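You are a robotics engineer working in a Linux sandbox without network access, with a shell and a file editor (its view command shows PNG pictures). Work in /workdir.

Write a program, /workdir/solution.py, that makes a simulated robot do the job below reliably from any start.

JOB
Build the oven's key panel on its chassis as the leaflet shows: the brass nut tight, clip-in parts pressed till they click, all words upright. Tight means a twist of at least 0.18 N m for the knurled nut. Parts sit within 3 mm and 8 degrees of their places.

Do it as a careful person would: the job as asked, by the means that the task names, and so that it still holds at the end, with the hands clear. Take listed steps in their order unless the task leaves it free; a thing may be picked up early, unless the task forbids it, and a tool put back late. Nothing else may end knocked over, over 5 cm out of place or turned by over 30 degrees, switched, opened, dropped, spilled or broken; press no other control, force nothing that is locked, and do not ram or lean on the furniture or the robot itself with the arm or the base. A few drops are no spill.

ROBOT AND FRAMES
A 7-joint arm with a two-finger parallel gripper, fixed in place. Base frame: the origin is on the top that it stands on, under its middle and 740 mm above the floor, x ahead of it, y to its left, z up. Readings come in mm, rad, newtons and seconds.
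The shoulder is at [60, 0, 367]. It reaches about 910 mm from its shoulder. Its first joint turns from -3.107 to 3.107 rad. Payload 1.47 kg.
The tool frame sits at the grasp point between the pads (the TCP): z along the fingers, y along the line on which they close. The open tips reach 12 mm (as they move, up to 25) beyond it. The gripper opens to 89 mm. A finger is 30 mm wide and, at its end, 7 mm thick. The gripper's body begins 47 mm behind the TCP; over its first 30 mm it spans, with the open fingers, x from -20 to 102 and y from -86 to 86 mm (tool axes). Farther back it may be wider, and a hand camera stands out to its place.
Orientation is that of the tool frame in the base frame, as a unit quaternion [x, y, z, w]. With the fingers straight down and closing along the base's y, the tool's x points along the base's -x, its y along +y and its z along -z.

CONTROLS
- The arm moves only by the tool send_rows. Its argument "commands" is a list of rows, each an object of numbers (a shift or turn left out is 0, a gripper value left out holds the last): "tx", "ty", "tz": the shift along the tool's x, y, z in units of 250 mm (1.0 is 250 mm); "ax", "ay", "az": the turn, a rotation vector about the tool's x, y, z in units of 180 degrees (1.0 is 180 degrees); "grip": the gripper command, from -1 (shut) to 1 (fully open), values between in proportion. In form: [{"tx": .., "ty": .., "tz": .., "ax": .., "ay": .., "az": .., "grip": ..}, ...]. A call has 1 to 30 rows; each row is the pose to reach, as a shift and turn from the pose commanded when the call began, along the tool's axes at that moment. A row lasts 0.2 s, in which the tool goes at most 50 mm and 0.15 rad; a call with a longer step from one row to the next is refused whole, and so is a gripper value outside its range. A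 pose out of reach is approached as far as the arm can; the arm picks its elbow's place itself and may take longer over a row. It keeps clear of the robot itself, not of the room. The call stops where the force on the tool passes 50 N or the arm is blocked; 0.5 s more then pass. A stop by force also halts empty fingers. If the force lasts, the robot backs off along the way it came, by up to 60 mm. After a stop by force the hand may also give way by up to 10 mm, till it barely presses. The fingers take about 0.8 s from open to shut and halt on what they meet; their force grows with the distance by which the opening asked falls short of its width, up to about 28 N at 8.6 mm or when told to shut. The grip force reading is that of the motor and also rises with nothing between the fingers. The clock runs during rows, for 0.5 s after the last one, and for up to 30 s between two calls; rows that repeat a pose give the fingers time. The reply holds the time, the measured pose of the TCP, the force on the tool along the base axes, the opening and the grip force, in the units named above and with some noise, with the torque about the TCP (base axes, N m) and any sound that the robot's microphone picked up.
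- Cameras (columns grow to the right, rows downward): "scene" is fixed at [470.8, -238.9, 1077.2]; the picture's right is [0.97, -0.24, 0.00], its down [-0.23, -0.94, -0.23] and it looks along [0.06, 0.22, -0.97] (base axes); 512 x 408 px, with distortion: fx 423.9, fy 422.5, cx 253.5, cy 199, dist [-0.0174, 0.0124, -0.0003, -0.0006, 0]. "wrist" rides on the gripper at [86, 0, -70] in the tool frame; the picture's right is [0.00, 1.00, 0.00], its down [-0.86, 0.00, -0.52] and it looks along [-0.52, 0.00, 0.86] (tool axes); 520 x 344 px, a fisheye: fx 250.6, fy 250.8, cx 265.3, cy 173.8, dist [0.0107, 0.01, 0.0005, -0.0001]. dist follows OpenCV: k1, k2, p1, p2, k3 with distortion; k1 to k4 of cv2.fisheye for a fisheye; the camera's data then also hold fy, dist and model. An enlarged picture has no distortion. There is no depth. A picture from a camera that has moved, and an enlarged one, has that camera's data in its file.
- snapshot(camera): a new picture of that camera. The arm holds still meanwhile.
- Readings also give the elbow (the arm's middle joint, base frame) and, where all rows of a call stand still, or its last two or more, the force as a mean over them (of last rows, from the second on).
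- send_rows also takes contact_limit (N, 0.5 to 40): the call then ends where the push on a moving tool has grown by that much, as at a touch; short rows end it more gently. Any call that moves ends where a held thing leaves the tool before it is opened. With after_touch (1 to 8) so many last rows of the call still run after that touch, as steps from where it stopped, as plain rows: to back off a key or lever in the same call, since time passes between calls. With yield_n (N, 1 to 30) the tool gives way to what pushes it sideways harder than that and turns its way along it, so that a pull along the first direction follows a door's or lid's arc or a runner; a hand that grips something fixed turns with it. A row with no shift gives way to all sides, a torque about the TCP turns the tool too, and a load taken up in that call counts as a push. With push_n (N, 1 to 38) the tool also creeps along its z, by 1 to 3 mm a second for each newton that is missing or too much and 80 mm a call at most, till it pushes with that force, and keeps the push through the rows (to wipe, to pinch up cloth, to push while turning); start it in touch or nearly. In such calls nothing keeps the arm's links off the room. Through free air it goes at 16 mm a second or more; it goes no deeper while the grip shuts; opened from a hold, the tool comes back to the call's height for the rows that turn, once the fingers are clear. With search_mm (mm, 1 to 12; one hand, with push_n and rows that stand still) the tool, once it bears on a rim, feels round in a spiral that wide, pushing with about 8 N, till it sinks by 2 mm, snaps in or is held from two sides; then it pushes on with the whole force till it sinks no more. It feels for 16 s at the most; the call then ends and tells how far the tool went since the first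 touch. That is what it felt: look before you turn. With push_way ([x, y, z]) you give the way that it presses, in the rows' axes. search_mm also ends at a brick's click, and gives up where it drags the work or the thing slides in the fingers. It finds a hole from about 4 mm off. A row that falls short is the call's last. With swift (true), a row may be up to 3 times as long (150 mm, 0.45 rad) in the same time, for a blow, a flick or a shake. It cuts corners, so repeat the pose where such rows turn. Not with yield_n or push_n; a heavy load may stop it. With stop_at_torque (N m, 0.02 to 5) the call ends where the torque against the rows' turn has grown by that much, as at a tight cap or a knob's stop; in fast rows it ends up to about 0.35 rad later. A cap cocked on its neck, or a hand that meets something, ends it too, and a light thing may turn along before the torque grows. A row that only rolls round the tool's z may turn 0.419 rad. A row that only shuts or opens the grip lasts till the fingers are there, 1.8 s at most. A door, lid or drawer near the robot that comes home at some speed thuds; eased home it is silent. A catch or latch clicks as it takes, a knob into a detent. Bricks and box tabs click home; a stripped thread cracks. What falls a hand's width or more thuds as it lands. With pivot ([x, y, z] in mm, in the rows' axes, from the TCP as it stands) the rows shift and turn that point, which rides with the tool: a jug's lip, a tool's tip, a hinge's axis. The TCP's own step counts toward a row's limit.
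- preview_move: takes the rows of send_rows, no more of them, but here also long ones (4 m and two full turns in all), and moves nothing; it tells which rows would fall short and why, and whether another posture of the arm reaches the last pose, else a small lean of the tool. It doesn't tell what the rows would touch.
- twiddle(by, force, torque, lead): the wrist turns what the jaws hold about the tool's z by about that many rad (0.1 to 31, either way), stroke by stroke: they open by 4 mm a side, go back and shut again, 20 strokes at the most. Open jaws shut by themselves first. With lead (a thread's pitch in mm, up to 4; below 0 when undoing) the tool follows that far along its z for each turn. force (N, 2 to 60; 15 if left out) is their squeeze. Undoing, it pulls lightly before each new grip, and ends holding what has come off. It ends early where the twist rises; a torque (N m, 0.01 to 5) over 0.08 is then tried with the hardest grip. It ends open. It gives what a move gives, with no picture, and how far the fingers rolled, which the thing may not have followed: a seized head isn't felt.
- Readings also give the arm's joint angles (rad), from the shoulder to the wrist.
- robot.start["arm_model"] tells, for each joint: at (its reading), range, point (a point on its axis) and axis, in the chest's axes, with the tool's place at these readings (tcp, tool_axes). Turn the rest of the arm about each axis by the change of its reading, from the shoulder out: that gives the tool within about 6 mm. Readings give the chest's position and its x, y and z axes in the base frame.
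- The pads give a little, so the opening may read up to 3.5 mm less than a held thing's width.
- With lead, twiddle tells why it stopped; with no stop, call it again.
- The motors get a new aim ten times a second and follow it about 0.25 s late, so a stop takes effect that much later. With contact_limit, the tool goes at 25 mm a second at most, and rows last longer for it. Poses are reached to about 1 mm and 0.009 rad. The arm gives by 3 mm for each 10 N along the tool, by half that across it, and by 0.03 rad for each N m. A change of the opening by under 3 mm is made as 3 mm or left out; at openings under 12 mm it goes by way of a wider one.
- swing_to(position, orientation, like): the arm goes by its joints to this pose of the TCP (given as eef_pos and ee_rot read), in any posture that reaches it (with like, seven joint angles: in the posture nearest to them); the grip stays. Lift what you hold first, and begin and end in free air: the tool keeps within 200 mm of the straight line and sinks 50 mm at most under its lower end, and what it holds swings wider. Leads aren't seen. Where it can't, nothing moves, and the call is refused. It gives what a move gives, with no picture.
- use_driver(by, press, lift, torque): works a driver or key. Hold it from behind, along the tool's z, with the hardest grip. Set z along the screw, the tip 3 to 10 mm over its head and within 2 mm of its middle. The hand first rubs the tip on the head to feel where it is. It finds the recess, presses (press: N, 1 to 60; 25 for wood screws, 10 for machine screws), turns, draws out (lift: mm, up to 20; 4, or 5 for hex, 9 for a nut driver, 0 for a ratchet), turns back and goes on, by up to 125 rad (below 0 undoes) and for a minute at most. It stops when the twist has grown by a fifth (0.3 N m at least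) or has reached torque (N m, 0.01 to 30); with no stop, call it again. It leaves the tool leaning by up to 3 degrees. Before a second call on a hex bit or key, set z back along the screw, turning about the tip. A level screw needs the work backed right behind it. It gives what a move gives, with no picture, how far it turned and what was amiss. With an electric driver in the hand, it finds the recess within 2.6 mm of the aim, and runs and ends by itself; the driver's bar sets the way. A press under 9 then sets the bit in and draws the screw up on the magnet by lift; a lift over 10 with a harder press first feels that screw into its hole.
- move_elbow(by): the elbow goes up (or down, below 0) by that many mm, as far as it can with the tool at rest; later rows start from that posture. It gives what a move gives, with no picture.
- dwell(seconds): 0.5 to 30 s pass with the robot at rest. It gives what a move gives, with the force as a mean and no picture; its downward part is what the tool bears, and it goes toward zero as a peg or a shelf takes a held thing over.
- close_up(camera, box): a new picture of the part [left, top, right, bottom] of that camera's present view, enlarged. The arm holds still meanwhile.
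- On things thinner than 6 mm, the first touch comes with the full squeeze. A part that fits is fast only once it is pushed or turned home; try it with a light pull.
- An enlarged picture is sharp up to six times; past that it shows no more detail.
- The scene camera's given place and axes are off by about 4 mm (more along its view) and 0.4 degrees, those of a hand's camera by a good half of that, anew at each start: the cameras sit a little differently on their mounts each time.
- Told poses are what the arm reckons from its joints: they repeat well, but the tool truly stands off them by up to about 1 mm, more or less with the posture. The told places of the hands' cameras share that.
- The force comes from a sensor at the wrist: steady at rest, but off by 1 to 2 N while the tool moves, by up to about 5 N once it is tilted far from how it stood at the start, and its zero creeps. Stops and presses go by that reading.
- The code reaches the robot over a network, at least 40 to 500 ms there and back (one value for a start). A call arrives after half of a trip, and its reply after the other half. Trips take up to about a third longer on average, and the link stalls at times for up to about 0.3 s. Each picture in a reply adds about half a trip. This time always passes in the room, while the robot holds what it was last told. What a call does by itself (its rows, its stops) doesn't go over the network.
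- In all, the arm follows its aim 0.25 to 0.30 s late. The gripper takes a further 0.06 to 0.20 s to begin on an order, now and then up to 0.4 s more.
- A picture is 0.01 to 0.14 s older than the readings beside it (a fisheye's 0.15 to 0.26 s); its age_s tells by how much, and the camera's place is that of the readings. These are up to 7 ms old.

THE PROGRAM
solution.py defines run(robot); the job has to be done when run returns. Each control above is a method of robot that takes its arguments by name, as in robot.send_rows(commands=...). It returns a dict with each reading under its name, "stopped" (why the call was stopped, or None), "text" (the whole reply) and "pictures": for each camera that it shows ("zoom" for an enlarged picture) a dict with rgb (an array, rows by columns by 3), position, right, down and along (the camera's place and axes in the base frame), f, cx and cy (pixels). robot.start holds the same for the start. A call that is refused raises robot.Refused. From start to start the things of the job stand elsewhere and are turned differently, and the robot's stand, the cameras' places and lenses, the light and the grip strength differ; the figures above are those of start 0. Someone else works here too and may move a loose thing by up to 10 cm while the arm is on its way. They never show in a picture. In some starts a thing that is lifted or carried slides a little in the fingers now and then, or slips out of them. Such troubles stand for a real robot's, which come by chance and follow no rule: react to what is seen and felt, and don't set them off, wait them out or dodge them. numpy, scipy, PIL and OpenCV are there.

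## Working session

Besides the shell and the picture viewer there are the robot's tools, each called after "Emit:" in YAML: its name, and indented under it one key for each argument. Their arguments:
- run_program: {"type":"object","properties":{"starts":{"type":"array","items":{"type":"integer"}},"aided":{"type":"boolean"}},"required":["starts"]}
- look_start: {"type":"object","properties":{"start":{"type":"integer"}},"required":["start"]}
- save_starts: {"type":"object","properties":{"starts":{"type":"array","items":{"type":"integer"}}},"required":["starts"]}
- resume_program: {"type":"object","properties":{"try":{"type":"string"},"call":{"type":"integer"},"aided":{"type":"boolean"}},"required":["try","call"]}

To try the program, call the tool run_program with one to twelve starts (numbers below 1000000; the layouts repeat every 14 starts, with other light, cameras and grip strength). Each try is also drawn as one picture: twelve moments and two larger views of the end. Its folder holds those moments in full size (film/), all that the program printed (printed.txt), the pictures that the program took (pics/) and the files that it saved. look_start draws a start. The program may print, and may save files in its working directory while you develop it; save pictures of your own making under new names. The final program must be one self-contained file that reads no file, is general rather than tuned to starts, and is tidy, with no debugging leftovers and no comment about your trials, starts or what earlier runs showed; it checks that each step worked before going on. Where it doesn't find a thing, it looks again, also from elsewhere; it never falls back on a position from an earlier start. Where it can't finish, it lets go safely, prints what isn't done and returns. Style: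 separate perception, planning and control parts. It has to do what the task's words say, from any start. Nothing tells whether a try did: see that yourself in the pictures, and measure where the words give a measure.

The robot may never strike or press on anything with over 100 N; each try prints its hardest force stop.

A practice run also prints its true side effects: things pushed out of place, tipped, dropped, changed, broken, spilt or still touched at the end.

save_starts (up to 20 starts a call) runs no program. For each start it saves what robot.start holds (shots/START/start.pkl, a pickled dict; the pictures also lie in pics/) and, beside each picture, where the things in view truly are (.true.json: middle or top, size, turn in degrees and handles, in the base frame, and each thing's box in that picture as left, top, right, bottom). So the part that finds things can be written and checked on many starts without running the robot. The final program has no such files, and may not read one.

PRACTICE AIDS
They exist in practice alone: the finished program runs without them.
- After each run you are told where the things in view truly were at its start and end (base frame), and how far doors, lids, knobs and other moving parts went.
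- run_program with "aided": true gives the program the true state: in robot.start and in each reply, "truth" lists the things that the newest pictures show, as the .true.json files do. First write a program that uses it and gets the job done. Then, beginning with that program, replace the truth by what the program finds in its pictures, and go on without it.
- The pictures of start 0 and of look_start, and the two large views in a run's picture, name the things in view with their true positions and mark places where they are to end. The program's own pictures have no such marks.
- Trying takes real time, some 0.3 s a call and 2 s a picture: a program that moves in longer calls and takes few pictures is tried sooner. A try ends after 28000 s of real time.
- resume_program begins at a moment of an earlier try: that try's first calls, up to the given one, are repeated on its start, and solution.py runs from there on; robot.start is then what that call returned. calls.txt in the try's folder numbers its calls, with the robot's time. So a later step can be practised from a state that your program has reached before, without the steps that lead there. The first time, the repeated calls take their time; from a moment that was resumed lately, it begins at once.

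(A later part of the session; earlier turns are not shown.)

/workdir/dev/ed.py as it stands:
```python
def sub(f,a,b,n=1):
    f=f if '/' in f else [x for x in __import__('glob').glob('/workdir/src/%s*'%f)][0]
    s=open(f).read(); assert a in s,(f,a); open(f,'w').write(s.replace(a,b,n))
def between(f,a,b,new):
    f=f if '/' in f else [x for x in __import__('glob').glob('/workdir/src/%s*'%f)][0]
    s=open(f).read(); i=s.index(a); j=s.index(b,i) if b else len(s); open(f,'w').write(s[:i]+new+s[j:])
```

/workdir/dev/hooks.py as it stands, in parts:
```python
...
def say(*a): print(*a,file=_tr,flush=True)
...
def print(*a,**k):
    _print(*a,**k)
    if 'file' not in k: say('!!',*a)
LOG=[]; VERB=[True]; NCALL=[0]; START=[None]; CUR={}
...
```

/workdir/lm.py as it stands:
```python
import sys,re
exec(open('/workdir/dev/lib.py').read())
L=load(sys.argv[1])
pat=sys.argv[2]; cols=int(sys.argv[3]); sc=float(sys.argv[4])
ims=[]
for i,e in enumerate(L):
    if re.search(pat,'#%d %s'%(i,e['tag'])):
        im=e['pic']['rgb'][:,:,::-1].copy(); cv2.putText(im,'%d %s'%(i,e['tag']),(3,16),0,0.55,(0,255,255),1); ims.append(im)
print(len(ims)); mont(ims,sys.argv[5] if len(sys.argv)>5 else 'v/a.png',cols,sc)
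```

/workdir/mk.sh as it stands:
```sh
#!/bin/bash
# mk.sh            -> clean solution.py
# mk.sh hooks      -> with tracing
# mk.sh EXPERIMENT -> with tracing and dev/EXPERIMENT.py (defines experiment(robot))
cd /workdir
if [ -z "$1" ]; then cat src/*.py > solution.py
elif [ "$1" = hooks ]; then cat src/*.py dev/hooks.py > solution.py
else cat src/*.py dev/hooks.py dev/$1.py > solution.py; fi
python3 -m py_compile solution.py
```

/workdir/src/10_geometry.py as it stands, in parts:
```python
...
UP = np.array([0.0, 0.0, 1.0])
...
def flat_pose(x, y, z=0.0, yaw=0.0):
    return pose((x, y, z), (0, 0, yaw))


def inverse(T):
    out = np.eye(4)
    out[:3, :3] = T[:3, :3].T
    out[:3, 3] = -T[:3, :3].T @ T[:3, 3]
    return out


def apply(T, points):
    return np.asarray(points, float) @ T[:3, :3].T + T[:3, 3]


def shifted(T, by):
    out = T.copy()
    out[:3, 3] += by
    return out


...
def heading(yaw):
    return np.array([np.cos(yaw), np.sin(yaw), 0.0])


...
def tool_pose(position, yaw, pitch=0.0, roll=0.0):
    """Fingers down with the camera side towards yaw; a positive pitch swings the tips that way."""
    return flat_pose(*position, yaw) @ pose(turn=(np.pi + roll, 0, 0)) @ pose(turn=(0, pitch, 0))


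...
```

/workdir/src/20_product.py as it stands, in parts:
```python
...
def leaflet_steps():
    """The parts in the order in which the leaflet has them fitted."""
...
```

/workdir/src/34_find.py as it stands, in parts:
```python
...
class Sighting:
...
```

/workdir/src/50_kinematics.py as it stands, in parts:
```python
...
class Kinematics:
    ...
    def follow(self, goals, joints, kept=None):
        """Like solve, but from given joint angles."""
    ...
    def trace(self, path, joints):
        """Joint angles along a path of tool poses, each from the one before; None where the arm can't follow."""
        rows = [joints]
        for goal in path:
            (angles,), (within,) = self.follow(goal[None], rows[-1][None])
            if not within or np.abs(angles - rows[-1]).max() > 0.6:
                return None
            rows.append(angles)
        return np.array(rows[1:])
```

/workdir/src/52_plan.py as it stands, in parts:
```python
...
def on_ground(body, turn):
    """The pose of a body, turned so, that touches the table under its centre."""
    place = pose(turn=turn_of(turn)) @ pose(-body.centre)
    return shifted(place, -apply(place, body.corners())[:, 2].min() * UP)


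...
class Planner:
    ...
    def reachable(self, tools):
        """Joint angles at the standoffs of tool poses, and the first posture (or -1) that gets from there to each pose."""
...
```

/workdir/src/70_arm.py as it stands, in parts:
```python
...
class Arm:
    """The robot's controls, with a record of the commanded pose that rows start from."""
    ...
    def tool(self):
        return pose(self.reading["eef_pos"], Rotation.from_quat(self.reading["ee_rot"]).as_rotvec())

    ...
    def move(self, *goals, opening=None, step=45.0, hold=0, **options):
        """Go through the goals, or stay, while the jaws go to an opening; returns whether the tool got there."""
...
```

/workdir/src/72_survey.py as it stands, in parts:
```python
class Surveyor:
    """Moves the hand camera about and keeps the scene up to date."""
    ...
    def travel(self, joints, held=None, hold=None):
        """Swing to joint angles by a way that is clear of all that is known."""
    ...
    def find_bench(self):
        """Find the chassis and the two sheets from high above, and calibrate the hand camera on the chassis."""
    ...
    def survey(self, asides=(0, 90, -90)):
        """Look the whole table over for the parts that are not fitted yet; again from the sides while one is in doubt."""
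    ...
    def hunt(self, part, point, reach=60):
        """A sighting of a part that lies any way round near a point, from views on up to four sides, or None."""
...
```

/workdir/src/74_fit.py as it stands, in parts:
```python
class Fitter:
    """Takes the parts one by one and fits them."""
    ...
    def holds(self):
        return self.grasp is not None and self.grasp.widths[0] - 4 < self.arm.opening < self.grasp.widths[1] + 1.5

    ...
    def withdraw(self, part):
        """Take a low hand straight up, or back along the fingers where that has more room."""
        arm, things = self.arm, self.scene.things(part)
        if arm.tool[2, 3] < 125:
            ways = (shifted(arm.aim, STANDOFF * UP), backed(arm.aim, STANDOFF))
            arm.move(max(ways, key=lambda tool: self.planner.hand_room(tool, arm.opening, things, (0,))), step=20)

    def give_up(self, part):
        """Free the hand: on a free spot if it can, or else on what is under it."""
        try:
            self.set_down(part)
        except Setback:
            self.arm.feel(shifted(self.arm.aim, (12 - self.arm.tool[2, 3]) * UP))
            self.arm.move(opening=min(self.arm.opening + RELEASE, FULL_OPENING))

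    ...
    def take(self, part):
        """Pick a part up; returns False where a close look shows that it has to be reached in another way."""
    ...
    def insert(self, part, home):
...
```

Emit:
run_program:
  starts: [43,47,49,50]
  aided: true

```text
start 43: the program ran to its end; ended at 986 s after 544 calls; force stops 0; side effects: none; picture: runs/019_start43/film.png
truly, at the start (base frame, mm): scale ring middle [690.0, 50.0, 4.0], turned -49.0 degrees; coil spring middle [358.0, 26.0, 7.0], turned 109.0 degrees; display board middle [350.0, 145.0, 8.0], turned -58.0 degrees; display cover middle [148.0, 371.0, 10.0], turned 85.0 degrees; switch board middle [185.0, 196.0, 6.0], turned -120.0 degrees; key frame middle [261.0, 29.0, 9.0], turned -175.0 degrees; thaw key cap middle [630.0, 275.0, 8.0], turned 90.0 degrees; power key cap middle [412.0, -74.0, 8.0], turned -112.0 degrees; timer key cap middle [599.0, 107.0, 8.0], turned -108.0 degrees; minus key cap middle [688.0, -18.0, 8.0], turned 156.0 degrees; plate key cap middle [539.0, 98.0, 8.0], turned -33.0 degrees; plus key cap middle [740.0, 288.0, 8.0], turned -169.0 degrees; round beeper middle [248.0, 175.0, 7.0], turned -82.0 degrees; knurled nut middle [788.0, 257.0, 5.0], turned 88.0 degrees; timer knob middle [783.0, 73.0, 11.0], turned 60.0 degrees; stop key cap middle [627.0, 60.0, 9.0], turned 124.0 degrees
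truly, at the end (base frame, mm): scale ring middle [450.0, 73.0, 28.0], turned -139.0 degrees; display cover middle [450.0, 215.0, 34.0], turned 0.0 degrees; key frame middle [450.0, 147.0, 33.0], turned 180.0 degrees; thaw key cap middle [424.0, 162.0, 44.0], turned 180.0 degrees; power key cap middle [450.0, 162.0, 44.0], turned 0.0 degrees; timer key cap middle [476.0, 161.0, 44.0], turned 0.0 degrees; minus key cap middle [424.0, 132.0, 44.0], turned 180.0 degrees; plate key cap middle [450.0, 132.0, 44.0], turned 0.0 degrees; plus key cap middle [476.0, 132.0, 44.0], turned 0.0 degrees; round beeper middle [416.0, 99.0, 31.0], turned -36.0 degrees; timer knob middle [450.0, 73.0, 43.0], turned 45.0 degrees; stop key cap middle [425.0, 32.0, 33.0], turned 0.0 degrees; start key cap middle [475.0, 32.0, 33.0], turned 0.0 degrees; open button middle [450.0, -1.0, 33.0], turned 0.0 degrees; leaflet middle [465.0, 432.0, 133.0], turned -3.0 degrees
knurled nut: it slid in the fingers
black cap: it slipped out of the fingers
The key panel is built.

start 47: the program ran to its end; ended at 1078 s after 515 calls; force stops 0; side effects: none; picture: runs/019_start47/film.png
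truly, at the start (base frame, mm): scale ring middle [748.0, -48.0, 4.0], turned 136.0 degrees; coil spring middle [157.0, -139.0, 7.0], turned -148.0 degrees; coil spring middle [541.0, -79.0, 7.0], turned 174.0 degrees; display board middle [180.0, 237.0, 8.0], turned -34.0 degrees; display cover middle [282.0, 19.0, 10.0], turned -174.0 degrees; switch board middle [252.0, 99.0, 6.0], turned -160.0 degrees; key frame middle [277.0, -87.0, 9.0], turned -127.0 degrees; thaw key cap middle [743.0, 16.0, 8.0], turned 121.0 degrees; power key cap middle [357.0, -132.0, 8.0], turned -145.0 degrees; timer key cap middle [588.0, -6.0, 8.0], turned 32.0 degrees; minus key cap middle [584.0, -49.0, 8.0], turned 164.0 degrees; plate key cap middle [333.0, 91.0, 8.0], turned -60.0 degrees; plus key cap middle [653.0, 42.0, 8.0], turned 95.0 degrees; round beeper middle [447.0, -183.0, 7.0], turned -2.0 degrees; knurled nut middle [596.0, 96.0, 5.0], turned 144.0 degrees; timer knob middle [841.0, -149.0, 11.0], turned 105.0 degrees
truly, at the end (base frame, mm): scale ring middle [450.0, -27.0, 28.0], turned 17.0 degrees; display cover middle [450.0, 115.0, 34.0], turned -180.0 degrees; key frame middle [450.0, 47.0, 33.0], turned 180.0 degrees; thaw key cap middle [424.0, 61.0, 44.0], turned -180.0 degrees; power key cap middle [450.0, 61.0, 44.0], turned -180.0 degrees; timer key cap middle [476.0, 61.0, 44.0], turned 0.0 degrees; minus key cap middle [424.0, 32.0, 44.0], turned -180.0 degrees; plate key cap middle [450.0, 32.0, 44.0], turned 0.0 degrees; plus key cap middle [476.0, 32.0, 44.0], turned 180.0 degrees; round beeper middle [416.0, -1.0, 31.0], turned 57.0 degrees; timer knob middle [450.0, -27.0, 43.0], turned 75.0 degrees; stop key cap middle [425.0, -68.0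, 33.0], turned 0.0 degrees; start key cap middle [475.0, -68.0, 33.0], turned 0.0 degrees; open button middle [450.0, -101.0, 33.0], turned 0.0 degrees; leaflet middle [456.0, 333.0, 133.0], turned 8.0 degrees
display board: no clear way was found
The key panel is built.

start 49: the program ran to its end; ended at 814 s after 450 calls; force stops 0; side effects: none; picture: runs/019_start49/film.png
truly, at the start (base frame, mm): scale ring middle [664.0, -10.0, 4.0], turned -110.0 degrees; coil spring middle [403.0, 161.0, 7.0], turned 172.0 degrees; coil spring middle [516.0, 227.0, 7.0], turned 101.0 degrees; display board middle [322.0, 6.0, 8.0], turned -40.0 degrees; display cover middle [264.0, 214.0, 10.0], turned 46.0 degrees; switch board middle [295.0, 111.0, 6.0], turned -80.0 degrees; key frame middle [174.0, -46.0, 9.0], turned 6.0 degrees; thaw key cap middle [765.0, 65.0, 8.0], turned -92.0 degrees; power key cap middle [589.0, -87.0, 8.0], turned 67.0 degrees; timer key cap middle [597.0, 123.0, 8.0], turned -32.0 degrees; minus key cap middle [755.0, 24.0, 8.0], turned -147.0 degrees; plate key cap middle [625.0, 49.0, 8.0], turned -18.0 degrees; plus key cap middle [400.0, 83.0, 8.0], turned 24.0 degrees; round beeper middle [275.0, -65.0, 7.0], turned 101.0 degrees; knurled nut middle [745.0, 154.0, 5.0], turned -169.0 degrees; timer knob middle [682.0, 152.0, 11.0], turned 179.0 degrees
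truly, at the end (base frame, mm): scale ring middle [500.0, 23.0, 28.0], turned -124.0 degrees; display cover middle [500.0, 165.0, 34.0], turned 0.0 degrees; key frame middle [500.0, 97.0, 33.0], turned 0.0 degrees; thaw key cap middle [474.0, 112.0, 44.0], turned 0.0 degrees; power key cap middle [500.0, 112.0, 44.0], turned -180.0 degrees; timer key cap middle [526.0, 112.0, 44.0], turned 0.0 degrees; minus key cap middle [474.0, 83.0, 44.0], turned -180.0 degrees; plate key cap middle [500.0, 83.0, 44.0], turned 0.0 degrees; plus key cap middle [526.0, 83.0, 44.0], turned 0.0 degrees; round beeper middle [466.0, 49.0, 31.0], turned 102.0 degrees; timer knob middle [500.0, 23.0, 43.0], turned -151.0 degrees; stop key cap middle [475.0, -18.0, 33.0], turned 0.0 degrees; start key cap middle [525.0, -18.0, 33.0], turned 0.0 degrees; open button middle [500.0, -51.0, 33.0], turned 0.0 degrees; leaflet middle [420.0, 399.0, 133.0], turned 6.0 degrees
The key panel is built.

start 50: the program ran to its end; ended at 985 s after 553 calls; force stops 0; side effects: none; picture: runs/019_start50/film.png
truly, at the start (base frame, mm): scale ring middle [861.0, 30.0, 4.0], turned 84.0 degrees; coil spring middle [598.0, 247.0, 7.0], turned -44.0 degrees; coil spring middle [242.0, 66.0, 7.0], turned -180.0 degrees; display board middle [410.0, 32.0, 8.0], turned -113.0 degrees; display cover middle [222.0, 147.0, 10.0], turned -6.0 degrees; switch board middle [379.0, -65.0, 6.0], turned -127.0 degrees; key frame middle [217.0, 268.0, 9.0], turned -148.0 degrees; thaw key cap middle [502.0, 245.0, 8.0], turned 13.0 degrees; power key cap middle [748.0, 100.0, 8.0], turned 105.0 degrees; timer key cap middle [642.0, 278.0, 8.0], turned -24.0 degrees; minus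 key cap middle [822.0, 127.0, 8.0], turned -17.0 degrees; plate key cap middle [676.0, -60.0, 8.0], turned 85.0 degrees; plus key cap middle [775.0, 25.0, 8.0], turned -155.0 degrees; round beeper middle [353.0, -133.0, 7.0], turned 16.0 degrees; knurled nut middle [711.0, 42.0, 5.0], turned 32.0 degrees; timer knob middle [660.0, 117.0, 11.0], turned 70.0 degrees
truly, at the end (base frame, mm): scale ring middle [550.0, 23.0, 28.0], turned 87.0 degrees; display cover middle [550.0, 165.0, 34.0], turned 0.0 degrees; key frame middle [550.0, 97.0, 33.0], turned 0.0 degrees; thaw key cap middle [524.0, 111.0, 44.0], turned 0.0 degrees; power key cap middle [550.0, 111.0, 44.0], turned 180.0 degrees; timer key cap middle [576.0, 111.0, 44.0], turned 0.0 degrees; minus key cap middle [524.0, 82.0, 44.0], turned 0.0 degrees; plate key cap middle [550.0, 82.0, 44.0], turned 180.0 degrees; plus key cap middle [576.0, 82.0, 44.0], turned 180.0 degrees; round beeper middle [516.0, 49.0, 31.0], turned 15.0 degrees; timer knob middle [550.0, 23.0, 43.0], turned 70.0 degrees; stop key cap middle [525.0, -18.0, 33.0], turned 0.0 degrees; start key cap middle [575.0, -18.0, 33.0], turned 0.0 degrees; open button middle [550.0, -51.0, 33.0], turned 0.0 degrees; leaflet middle [525.0, 414.0, 133.0], turned 2.0 degrees
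key frame: it slipped out of the fingers
The key panel is built.
```

```bash
cd /workdir; for r in 43 50; do grep -n -B3 -A32 "slipped out" runs/019_start$r/trace.txt | grep -v -E "dwell" | cut -c1-200; done; grep -h -E "carry/|/carry" runs/019_*/trace.txt | grep -E "\['|STOP" | cut -c1-250
```

```text
579-406 send_rows take/close_on t=771.3 p=[720.5, 248.4, 50.5] F=[0.6, -0.4, 0.2] T=[0.06, 0.09, -0.01] o=14.0 g=28 
580-  carry (15, '287 mm', 'top 60') [ 0.34  1.27  0.05  0.83 -0.05  1.04  0.16]
581-407 send_rows line_up/carry t=773.3 p=[658.3, 173.8, 65.1] F=[0.5, 0.1, 0.1] T=[-0.02, 0.1, -0.01] o=0.0 g=23 STOP ['stopped in row 7: the held thing left the tool; the commanded pose is now the m
582:!! black cap: it slipped out of the fingers
583-408 send_rows withdraw t=774.7 p=[657.9, 173.8, 139.9] F=[0.5, -0.2, 0.0] T=[0.04, 0.09, 0.0] o=0.0 g=22 
584-409 send_rows look_for t=776.7 p=[658.1, 173.9, 139.9] F=[0.7, -0.1, 0.2] T=[0.03, 0.11, 0.0] o=88.8 g=0 
585-410 swing_to  travel/swing t=779.1 p=[657.9, 136.4, 128.4] F=[0.4, -0.3, 0.4] T=[0.04, 0.08, 0.0] o=88.8 g=0 
587-412 close_up #97 look_for/hunt black cap
588-413 swing_to  travel/swing t=782.7 p=[694.7, 174.2, 127.5] F=[0.6, -0.3, -0.1] T=[0.05, 0.1, -0.01] o=88.8 g=0 
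590-415 close_up #98 look_for/hunt black cap
591-416 swing_to  travel/swing t=786.2 p=[657.7, 211.3, 127.7] F=[0.9, -0.1, 0.2] T=[0.01, 0.14, -0.02] o=88.8 g=0 
593-418 close_up #99 look_for/hunt black cap
594-419 swing_to  travel/swing t=790.0 p=[621.1, 174.1, 127.1] F=[0.8, 0.0, 0.4] T=[0.0, 0.15, 0.0] o=88.8 g=0 
596-421 close_up #100 look_for/hunt black cap
597-  hunt black cap 4 at [657.91 173.84  18.  ] q 0.81 True centre [671.02 204.08   8.09] up [-0.03 -0.    1.  ]
598-look_for black cap [671.25 203.93   0.  ] up [0. 0. 1.] True
599-422 send_rows take t=800.0 p=[621.1, 174.2, 127.6] F=[0.7, 0.0, 0.6] T=[0.0, 0.12, 0.0] o=24.0 g=0 
600-423 swing_to  travel/swing t=801.5 p=[674.7, 201.0, 109.8] F=[0.7, -0.4, 0.1] T=[0.06, 0.11, 0.01] o=24.0 g=0 
601-424 send_rows take t=802.9 p=[674.6, 201.2, 62.2] F=[0.8, -0.3, 0.2] T=[0.06, 0.13, 0.0] o=24.0 g=0 
602-425 close_up #101 take/sight black cap
603-  sight black cap  q 0.68 True [ 0.15 -0.15] -0.1 at [671.4  203.78   0.  ]
604-grasp black cap direct True cost 6.0 open 24 [ 0.32  0.87  0.    1.39 -0.    0.88 -2.18]
605-426 send_rows take/close_on t=805.0 p=[674.5, 200.9, 35.1] F=[0.6, 0.1, 0.3] T=[0.0, 0.1, 0.0] o=24.0 g=0 
606-427 send_rows take/close_on t=806.2 p=[674.5, 200.9, 35.1] F=[0.7, -0.1, 0.3] T=[0.01, 0.11, 0.0] o=14.0 g=28 
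607-428 close_up #102 take/close_on black cap
608-429 send_rows take/close_on t=807.3 p=[674.3, 201.6, 49.8] F=[0.7, -0.1, 0.0] T=[0.02, 0.11, 0.0] o=14.0 g=28 
609-  carry (29, '224 mm', 'top 60') [ 0.31  0.99  0.01  1.37 -0.01  0.79 -2.18]
610-430 send_rows line_up/carry t=814.0 p=[471.2, 133.2, 95.4] F=[1.0, 0.0, 0.1] T=[0.0, 0.16, 0.0] o=14.0 g=28 
611-431 send_rows line_up/carry t=815.2 p=[471.8, 133.4, 85.8] F=[0.8, 0.0, 0.3] T=[0.01, 0.12, -0.01] o=14.0 g=28 
612-432 close_up #103 line_up black cap
613-  base 0.48 0.11 [-0.22 -0.74  0.08]
614-433 send_rows insert/enter t=816.4 p=[471.4, 132.5, 80.7] F=[0.9, -0.2, 0.3] T=[0.03, 0.14, 0.0] o=14.0 g=28 
280-198 send_rows take/close_on t=443.3 p=[216.8, 266.3, 41.8] F=[0.3, -0.2, -0.5] T=[0.01, 0.04, -0.01] o=58.1 g=27 
281-  carry (19, '381 mm', 'top 45') [ 1.02  0.33  0.01  2.78 -0.03  0.04  0.49]
282-199 send_rows line_up/carry t=447.1 p=[477.5, 107.8, 71.8] F=[-0.1, -0.1, 0.1] T=[-0.01, -0.01, -0.01] o=8.0 g=2 STOP ['stopped in row 16: the held thing left the tool; the commanded pose is now t
283:!! key frame: it slipped out of the fingers
284-200 send_rows withdraw t=448.6 p=[477.0, 107.9, 146.9] F=[0.3, 0.0, 0.1] T=[-0.01, 0.04, -0.01] o=0.0 g=22 
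285-201 send_rows look_for t=450.4 p=[477.0, 107.9, 146.8] F=[0.2, 0.0, 0.1] T=[-0.01, 0.04, 0.0] o=88.9 g=0 
286-202 swing_to  travel/swing t=452.7 p=[477.6, 70.3, 127.9] F=[0.2, 0.0, 0.1] T=[-0.03, 0.04, 0.0] o=88.9 g=0 
288-204 close_up #47 look_for/hunt key frame
289-205 swing_to  travel/swing t=456.1 p=[514.8, 107.5, 127.7] F=[0.2, -0.1, -0.2] T=[0.0, 0.04, -0.01] o=88.9 g=0 
291-207 close_up #48 look_for/hunt key frame
292-208 swing_to  travel/swing t=459.5 p=[477.5, 145.5, 127.9] F=[0.3, -0.2, -0.2] T=[0.0, 0.06, 0.0] o=88.9 g=0 
294-210 close_up #49 look_for/hunt key frame
295-211 swing_to  travel/swing t=463.4 p=[440.7, 108.6, 128.3] F=[0.4, 0.0, 0.2] T=[-0.01, 0.05, 0.0] o=88.9 g=0 
297-213 close_up #50 look_for/hunt key frame
298-  hunt key frame 4 at [477.49 107.8   18.  ] q 0.26 True centre [416.43 137.58  28.65] up [-0.13  0.86  0.49]
299-214 send_rows look_for/survey t=471.9 p=[440.5, 108.6, 128.1] F=[0.6, -0.2, 0.0] T=[0.02, 0.1, 0.0] o=88.9 g=0 
300-215 swing_to  travel/swing t=476.2 p=[244.4, 62.5, 379.2] F=[0.6, -0.1, 0.0] T=[0.0, 0.1, 0.0] o=88.9 g=0 
302-217 close_up #51 survey/scan key frame
303-218 close_up #52 survey/scan key frame
304-219 swing_to  travel/swing t=480.0 p=[355.4, 62.6, 359.6] F=[0.6, -0.3, 0.0] T=[0.02, 0.1, 0.01] o=88.9 g=0 
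306-221 close_up #53 survey/scan key frame
307-222 close_up #54 survey/scan key frame
308-223 swing_to  travel/swing t=484.7 p=[576.1, 62.3, 359.1] F=[0.7, 0.0, 0.2] T=[-0.01, 0.12, 0.0] o=88.9 g=0 
310-225 close_up #55 survey/scan key frame
311-226 close_up #56 survey/scan key frame
312-227 swing_to  travel/swing t=489.9 p=[743.9, 62.9, 353.3] F=[0.8, -0.2, 0.0] T=[0.01, 0.13, 0.0] o=88.9 g=0 
314-229 close_up #57 survey/scan key frame
315-230 close_up #58 survey/scan key frame
407 send_rows line_up/carry t=773.3 p=[658.3, 173.8, 65.1] F=[0.5, 0.1, 0.1] T=[-0.02, 0.1, -0.01] o=0.0 g=23 STOP ['stopped in row 7: the held thing left the tool; the commanded pose is now the measured one']
199 send_rows line_up/carry t=447.1 p=[477.5, 107.8, 71.8] F=[-0.1, -0.1, 0.1] T=[-0.01, -0.01, -0.01] o=8.0 g=2 STOP ['stopped in row 16: the held thing left the tool; the commanded pose is now the measured one']
```

```bash
cd /workdir && grep -h -E "^  carry" runs/019_start47/trace.txt | cut -c1-150; grep -n -B12 -A10 "no clear way" runs/019_start47/trace.txt | cut -c1-180; grep -h -E "^  (done|base)" runs/019_*/trace.txt | awk '{print $1,$2}' | sort | uniq -c | awk '$3<0.56'
```

```text
  carry (17, '191 mm', 'top 40') [-0.42  0.48 -0.02  2.38  0.02  0.28  0.59]
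  carry (6, '52 mm', 'top 30') [0.42 0.21 0.05 2.93 0.08 0.2  0.05]
  carry (12, '216 mm', 'top 40') [ 0.61  0.27  0.    2.94 -0.   -0.07  0.28]
  carry (9, '124 mm', 'top 30') [ 1.02  0.25  0.14  2.8   1.35  0.21 -0.1 ]
  carry (11, '183 mm', 'top 40') [ 0.61  0.27 -0.03  2.94 -0.12 -0.07  1.27]
  carry (28, '360 mm', 'top 60') [-0.07  1.19  0.01  1.02 -0.01  0.94 -0.85]
  carry (8, '106 mm', 'top 45') [-0.16  0.6  -0.    2.15  0.01  0.4  -0.17]
  carry None [-0.73  0.17 -0.15  2.98 -0.86  0.32 -0.03]
  carry (8, '143 mm', 'top 86') [-0.64 -0.23 -0.03  3.   -0.36  0.68 -0.36]
  carry (13, '173 mm', 'top 50') [-0.54  0.27  0.02  2.85 -0.13  0.02  0.39]
  carry (15, '203 mm', 'top 60') [ 0.16  0.73  0.02  1.9  -0.02  0.51 -0.86]
  carry (6, '50 mm', 'top 30') [-0.13  0.26 -0.3   2.87 -1.04  0.15 -0.29]
  carry (14, '265 mm', 'top 45') [-0.58  0.26  0.02  2.97  0.06 -0.09 -1.53]
  carry (4, '34 mm', 'top 30') [ 0.09  0.23 -0.01  2.89 -0.01  0.23 -0.  ]
  carry (11, '173 mm', 'top 50') [ 0.06  0.24 -0.    2.95  0.01 -0.04 -0.04]
  carry (21, '350 mm', 'top 51') [ 0.04  1.13 -0.02  1.09  0.03  0.92  1.03]
  carry (15, '274 mm', 'top 60') [-0.44  0.31  0.01  2.73 -0.06  0.1  -0.99]
  carry (11, '136 mm', 'top 60') [-0.02  0.67  0.01  1.98 -0.01  0.49 -0.57]
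  carry (11, '184 mm', 'top 51') [-0.09  0.67  0.    1.99 -0.01  0.49  0.21]
  carry (15, '138 mm', 'top 60') [ 0.21  0.26  0.04  2.85 -0.28  0.03  1.57]
  carry (21, '179 mm', 'top 60') [ 0.09  0.83 -0.02  1.67  0.02  0.64  1.53]
  carry (9, '127 mm', 'top 30') [-0.36  0.51 -0.01  2.36  0.02  0.27  0.8 ]
  carry (27, '131 mm', 'top 40') [-0.26  0.67 -0.    1.98 -0.    0.48  2.5 ]
  carry (29, '232 mm', 'top 50') [-0.11  0.85 -0.02  1.65  0.02  0.65  2.32]
  carry None [-0.5   0.72  0.63  2.59 -0.52  1.06 -2.68]
  carry (16, '200 mm', 'top 58') [-0.51  0.65  0.74  2.44 -0.39  1.27 -2.75]
  carry (11, '184 mm', 'top 50') [-0.59  0.22  0.04  2.98  0.1  -0.05 -0.93]
  carry (8, '122 mm', 'top 30') [-0.18  1.35 -0.    0.86 -0.07  0.5   0.13]
  carry (17, '293 mm', 'top 61') [-0.21  1.1   0.    1.16  0.    0.88 -0.73]
138-114 send_rows click/press t=222.7 p=[449.1, 46.5, 50.5] F=[0.4, 0.7, 12.1] T=[-0.06, 0.04, 0.01] o=46.9 g=28 
139-  >> press 14 [-0.38 -0.55  0.79] [ 0.3  0.4 12.4] []
140-115 send_rows click/press t=224.3 p=[448.9, 46.9, 49.6] F=[-0.6, 1.3, 19.3] T=[-0.32, 0.23, -0.05] o=46.9 g=28 ['heard: snap']
141-  >> press 19 [-0.58 -0.26 -0.11] [-0.7  1.  19.6] ['snap']
142-116 send_rows let_go/press t=226.7 p=[449.0, 47.0, 49.6] F=[1.5, -0.5, -1.5] T=[-0.18, -0.2, 0.05] o=46.9 g=28 
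143-  >> press 1 [-0.53 -0.16 -0.12] [ 1.4 -0.8 -1.2] ['snap']
144-117 send_rows insert/let_go t=228.6 p=[448.9, 47.0, 49.5] F=[0.2, 0.3, -0.3] T=[-0.04, 0.03, 0.01] o=51.5 g=0 
145-118 send_rows insert/let_go t=230.4 p=[449.8, 47.7, 94.5] F=[-0.1, 0.2, -0.3] T=[-0.04, -0.01, 0.01] o=51.5 g=0 
146-119 close_up #39 insert/confirm switch board
147-  done 0.79 1.00 [0.23 0.14 0.82] [-0.07 -0.11  0.18]
148-120 send_rows insert/confirm t=232.0 p=[449.4, 47.7, 124.4] F=[-0.2, 0.0, -0.5] T=[0.0, -0.02, 0.01] o=51.5 g=0 
149-== state 2 display board call 120
150:!! display board: no clear way was found
151-121 send_rows withdraw t=235.6 p=[450.0, 48.2, 200.2] F=[-0.3, 0.4, -0.6] T=[-0.06, -0.05, -0.01] o=51.5 g=0 
152-122 swing_to  travel/swing t=239.5 p=[191.8, 224.7, 165.8] F=[0.0, 0.5, 0.0] T=[-0.06, -0.01, 0.01] o=51.5 g=0 
153-123 swing_to  travel/swing t=240.9 p=[192.1, 225.1, 105.9] F=[0.4, 0.4, 0.0] T=[-0.06, 0.05, 0.02] o=51.5 g=0 
154-124 send_rows take t=242.5 p=[182.2, 231.9, 59.4] F=[0.3, 0.3, 0.1] T=[-0.04, 0.04, 0.03] o=60.7 g=0 
155-125 close_up #40 take/sight display board
156-  sight display board  q 0.55 True [ 0.05 -0.57] -0.1 at [180.39 237.46  -0.1 ]
157-grasp display board direct False cost 18.7 open 61.11819972198305 [ 0.99 -0.08  0.    2.94  0.73  0.37  0.39]
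158-126 send_rows take/close_on t=246.4 p=[177.2, 234.7, 33.8] F=[-0.2, 0.2, -0.1] T=[-0.02, -0.02, 0.01] o=60.7 g=0 
159-127 send_rows take/close_on t=248.0 p=[177.2, 235.2, 34.3] F=[0.0, 0.8, 1.4] T=[-0.05, 0.04, 0.02] o=24.4 g=28 
160-128 send_rows take/close_on t=249.2 p=[177.2, 233.9, 48.1] F=[-0.4, 0.5, -0.4] T=[-0.07, -0.05, 0.01] o=24.4 g=28 
      1 base 0.41
      1 base 0.42
      1 base 0.43
      1 base 0.44
      1 base 0.45
      1 base 0.46
      2 base 0.47
      4 base 0.48
      4 base 0.49
      4 base 0.51
      3 base 0.52
      2 base 0.53
      5 base 0.54
      2 base 0.55
      2 done 0.46
      1 done 0.48
      2 done 0.49
      1 done 0.50
      1 done 0.51
```

```bash
cd /workdir && python3 lm.py 019_start50 'hunt' 4 0.75; sed -n 316,345p runs/019_start50/trace.txt | grep -v -E "dwell|swing" | cut -c1-200
```

```text
24
survey: missing []
233 close_up #59 look_for/hunt key frame
236 close_up #60 look_for/hunt key frame
239 close_up #61 look_for/hunt key frame
242 close_up #62 look_for/hunt key frame
  hunt key frame 4 at [419.11 146.98  18.  ] q 0.23 True centre [414.86 136.02  40.78] up [0.01 0.94 0.33]
245 close_up #63 look_for/hunt key frame
248 close_up #64 look_for/hunt key frame
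251 close_up #65 look_for/hunt key frame
254 close_up #66 look_for/hunt key frame
  hunt key frame 4 at [577.49 107.8   18.  ] q 0.21 True centre [502.96 121.17  47.35] up [-0.92  0.04  0.4 ]
257 close_up #67 look_for/hunt key frame
```

View /workdir/v/a.png

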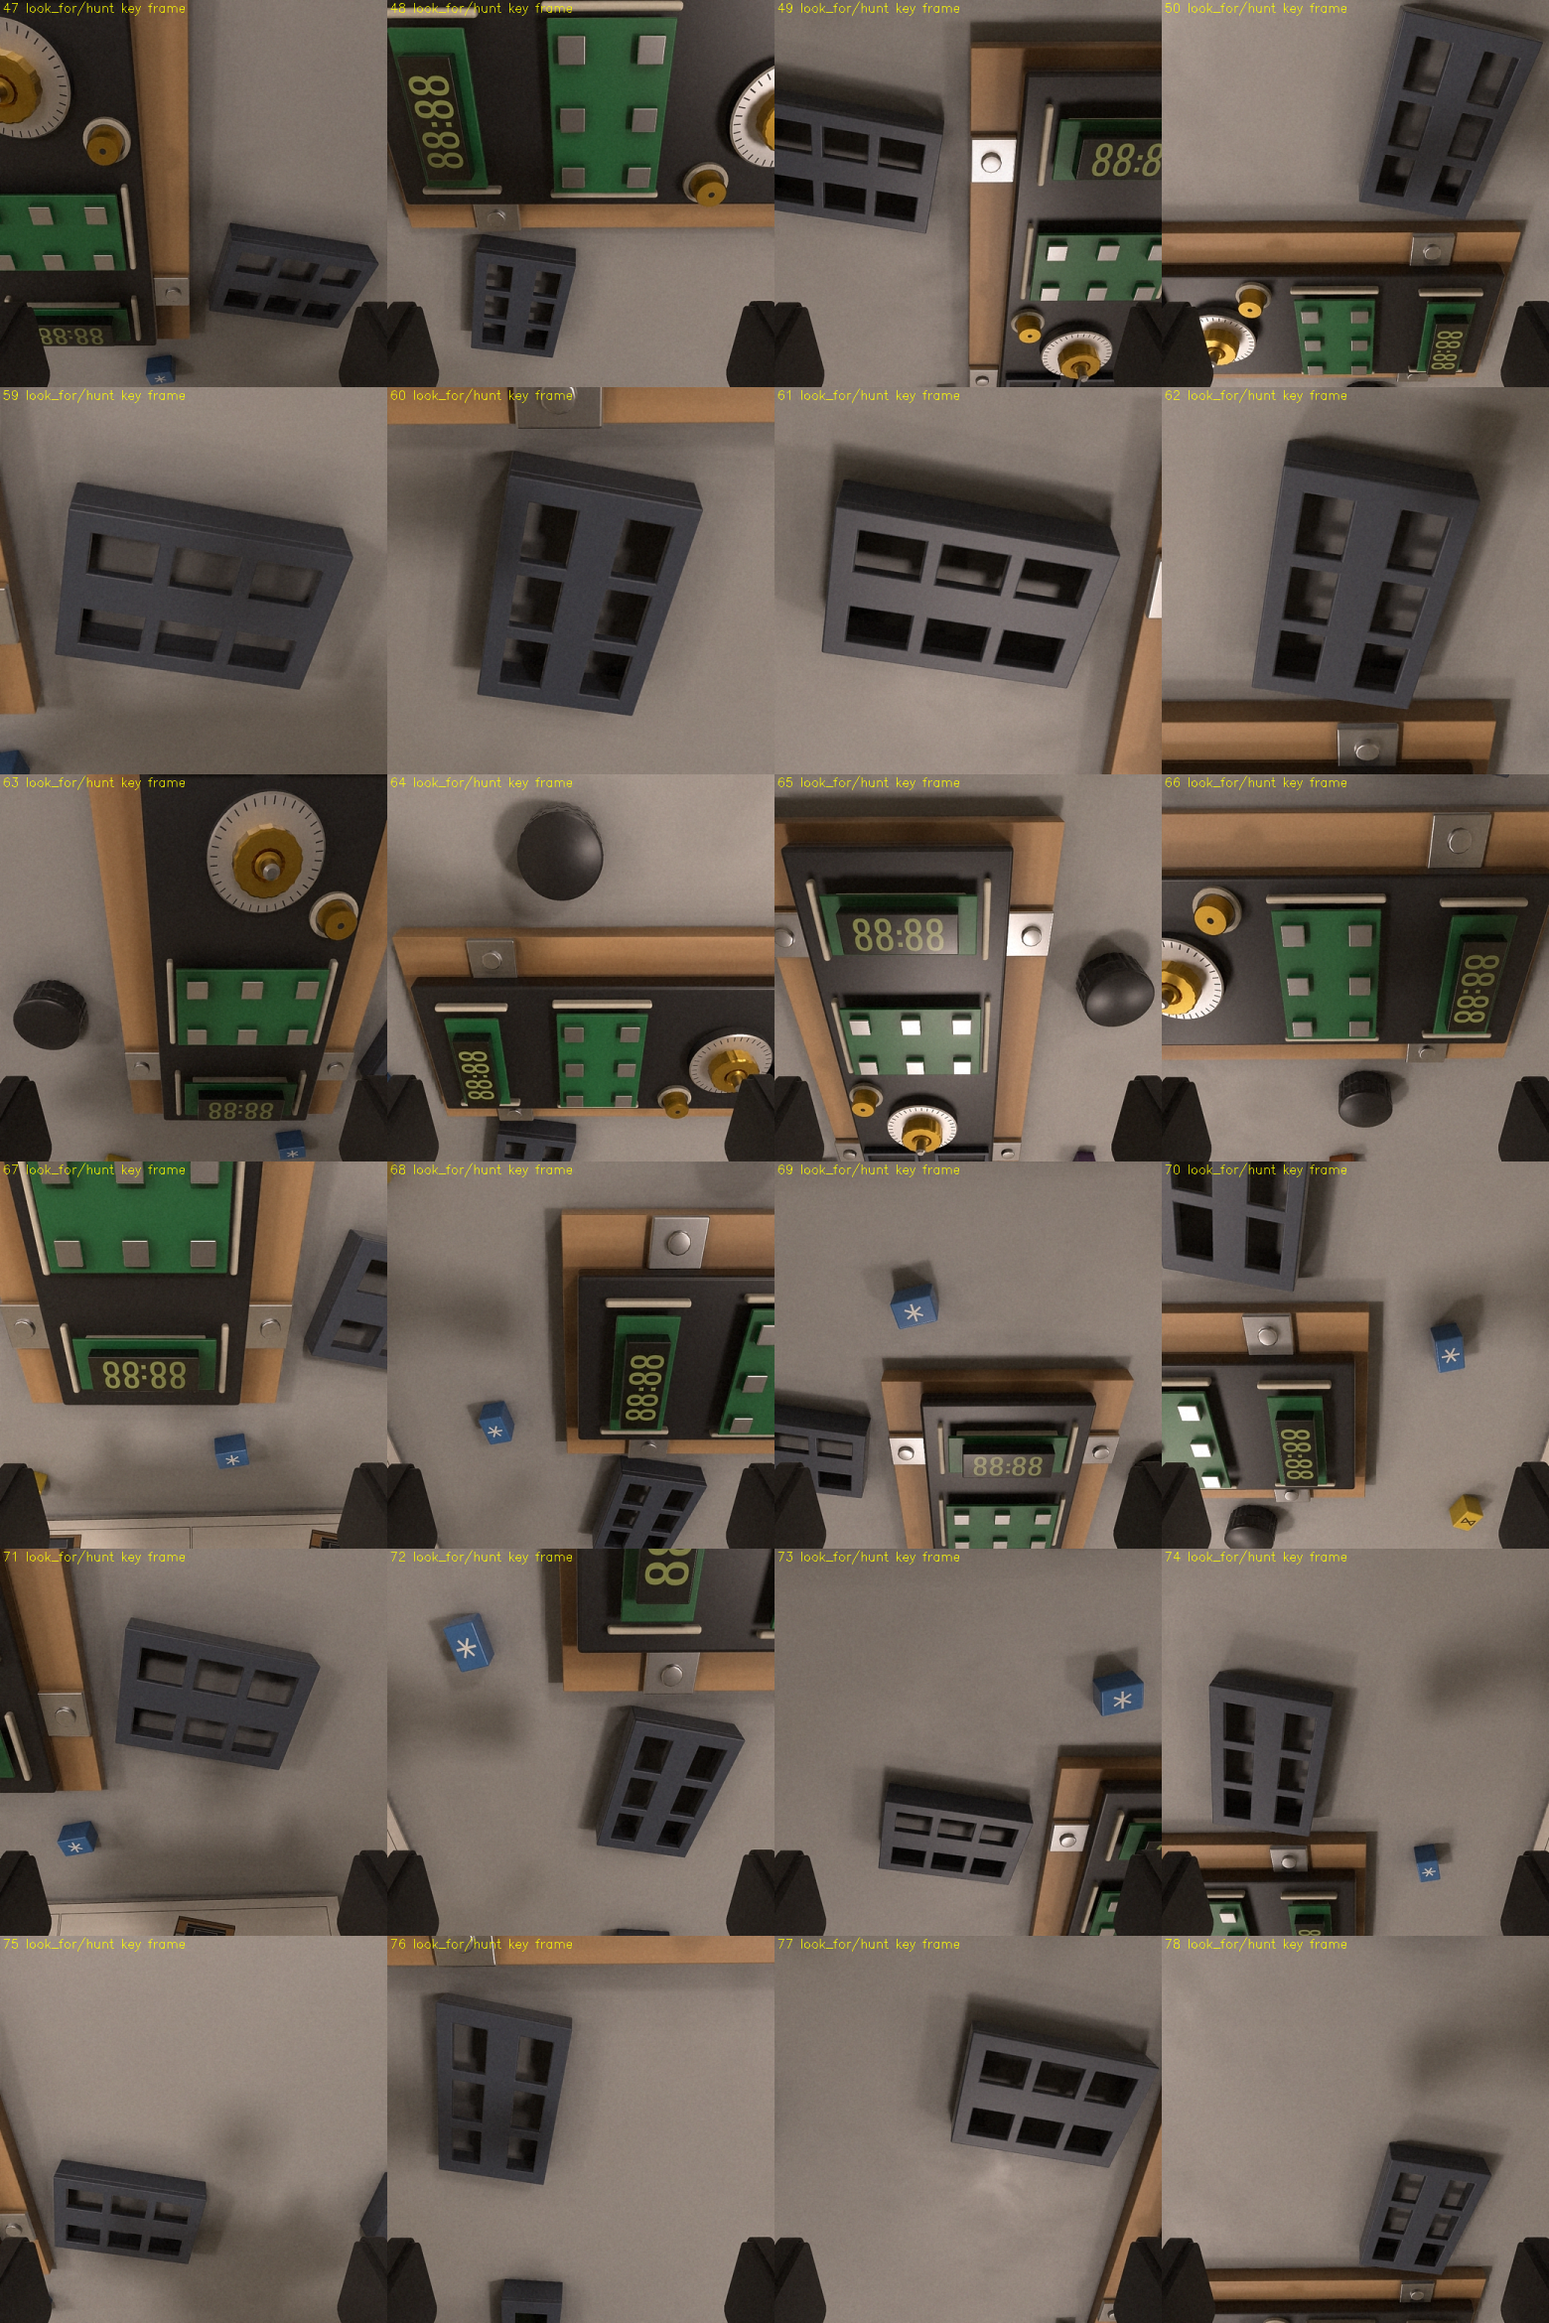

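```bash
cd /workdir && cat > dev/e11.py <<'E'

TN={'scale ring':'scale ring','left spring':'coil spring','right spring':'coil spring','display board':'display board','display cover':'display cover','switch board':'switch board','key frame':'key frame','blue cap':'thaw key cap','orange cap':'power key cap','yellow cap':'timer key cap','white cap':'minus key cap','purple cap':'plate key cap','black cap':'plus key cap','beeper':'round beeper','knurled nut':'knurled nut','timer knob':'timer knob','STOP key':'stop key cap','START key':'start key cap','OPEN key':'open button'}
def experiment(robot):
    global find_fallen
    arm=Arm(robot); parts=leaflet_steps(); sv=Surveyor(arm,parts); sv.find_bench(); sv.survey((0,)); sc=sv.scene; f=Fitter(arm,sv)
    rng=np.random.default_rng(int(abs(sc.chassis[0,3]*1000))%9973)
    def stub(part,views,point,reach,scene):
        c=[t for e in LOG[-len(views):] for t in e['truth'] or [] if t['name']==TN[part.name]]
        t=min(c,key=lambda t:np.linalg.norm(np.array(t['centre'])-point)) if c else None
        LOG[-1].update(hunt=dict(part=part.name,n=len(views),point=point,reach=reach,truth=t)); say('  truth',part.name,point,t)
        return Sighting(part,flat_pose(*(np.array(t['centre'])-part.body.centre),np.radians(t['yaw'])) if t else flat_pose(*point),1,True)
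    find_fallen=stub
    for part in [parts[i] for i in rng.permutation(len(parts))]:
        try:
            f.doubt,f.read,f.failed=None,True,[]
            if part not in sc.loose or not (f.take(part) or f.take(part)): continue
            g=f.grasp; over=rng.random()<0.5
            for _ in range(200):
                p=apply(sc.chassis,(rng.uniform(-70,70) if over else rng.choice([-1,1])*rng.uniform(80,200),rng.uniform(-110,100),0))*(1,1,0)
                if 350<p[0]<720 and min([np.linalg.norm(T[:2,3]-p[:2])-max(q.body.size)/2 for q,T in sc.loose.items()])>(25 if rng.random()<.97 else 0): break
            tilt=rng.choice([0,30,45,55,55]); tool=tool_pose((0,0,0),rng.uniform(-1.2,1.2),np.radians(tilt))
            lying=on_ground(part.body,tool@inverse(g.hold)); goal=shifted(lying,p+UP*(58 if over else 30))@g.hold
            j,post=sv.planner.reachable([goal])
            if post[0]<0: goal=shifted(on_ground(part.body,tool_pose((0,0,0),0,0)@inverse(g.hold)),p+UP*58)@g.hold; j,post=sv.planner.reachable([goal])
            f.withdraw(part); sv.travel(j[0],part,g.hold); arm.move(goal,contact_limit=5); arm.move(opening=min(g.widths[0]+25,89),hold=3); f.grasp=None
            arm.move(shifted(arm.aim,60*UP)); arm.move(opening=89)
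            s=sv.hunt(part,p+25*heading(rng.uniform(0,7)))
            if s: sc.loose[part]=s.pose
        except Setback as e:
            print(part.name,e); f.withdraw(part)
            if f.holds(): f.give_up(part)
            f.grasp=None
E
python3 - <<'E'
import sys; sys.path.insert(0,'dev')
from ed import *
sub('50','''        """Joint angles along a path of tool poses, each from the one before; None where the arm can't follow."""
        rows = [joints]
        for goal in path:
            (angles,), (within,) = self.follow(goal[None], rows[-1][None])
            if not within or np.abs(angles - rows[-1]).max() > 0.6:
                return None
            rows.append(angles)
''','''        """Joint angles along a path of tool poses, with the elbow up where it can be; None where the arm can't follow."""
        rows = [joints]
        for goal in path:
            for seed, kept in ((rows[-1] * (1, 1, 0.8, 1, 1, 1, 1), 2), (rows[-1], None)):
                (angles,), (within,) = self.follow(goal[None], seed[None], kept)
                if within and np.abs(angles - rows[-1]).max() < 0.6:
                    rows.append(angles)
                    break
            else:
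                return None
''')
E
./mk.sh e11
```

```text
(no output)
```

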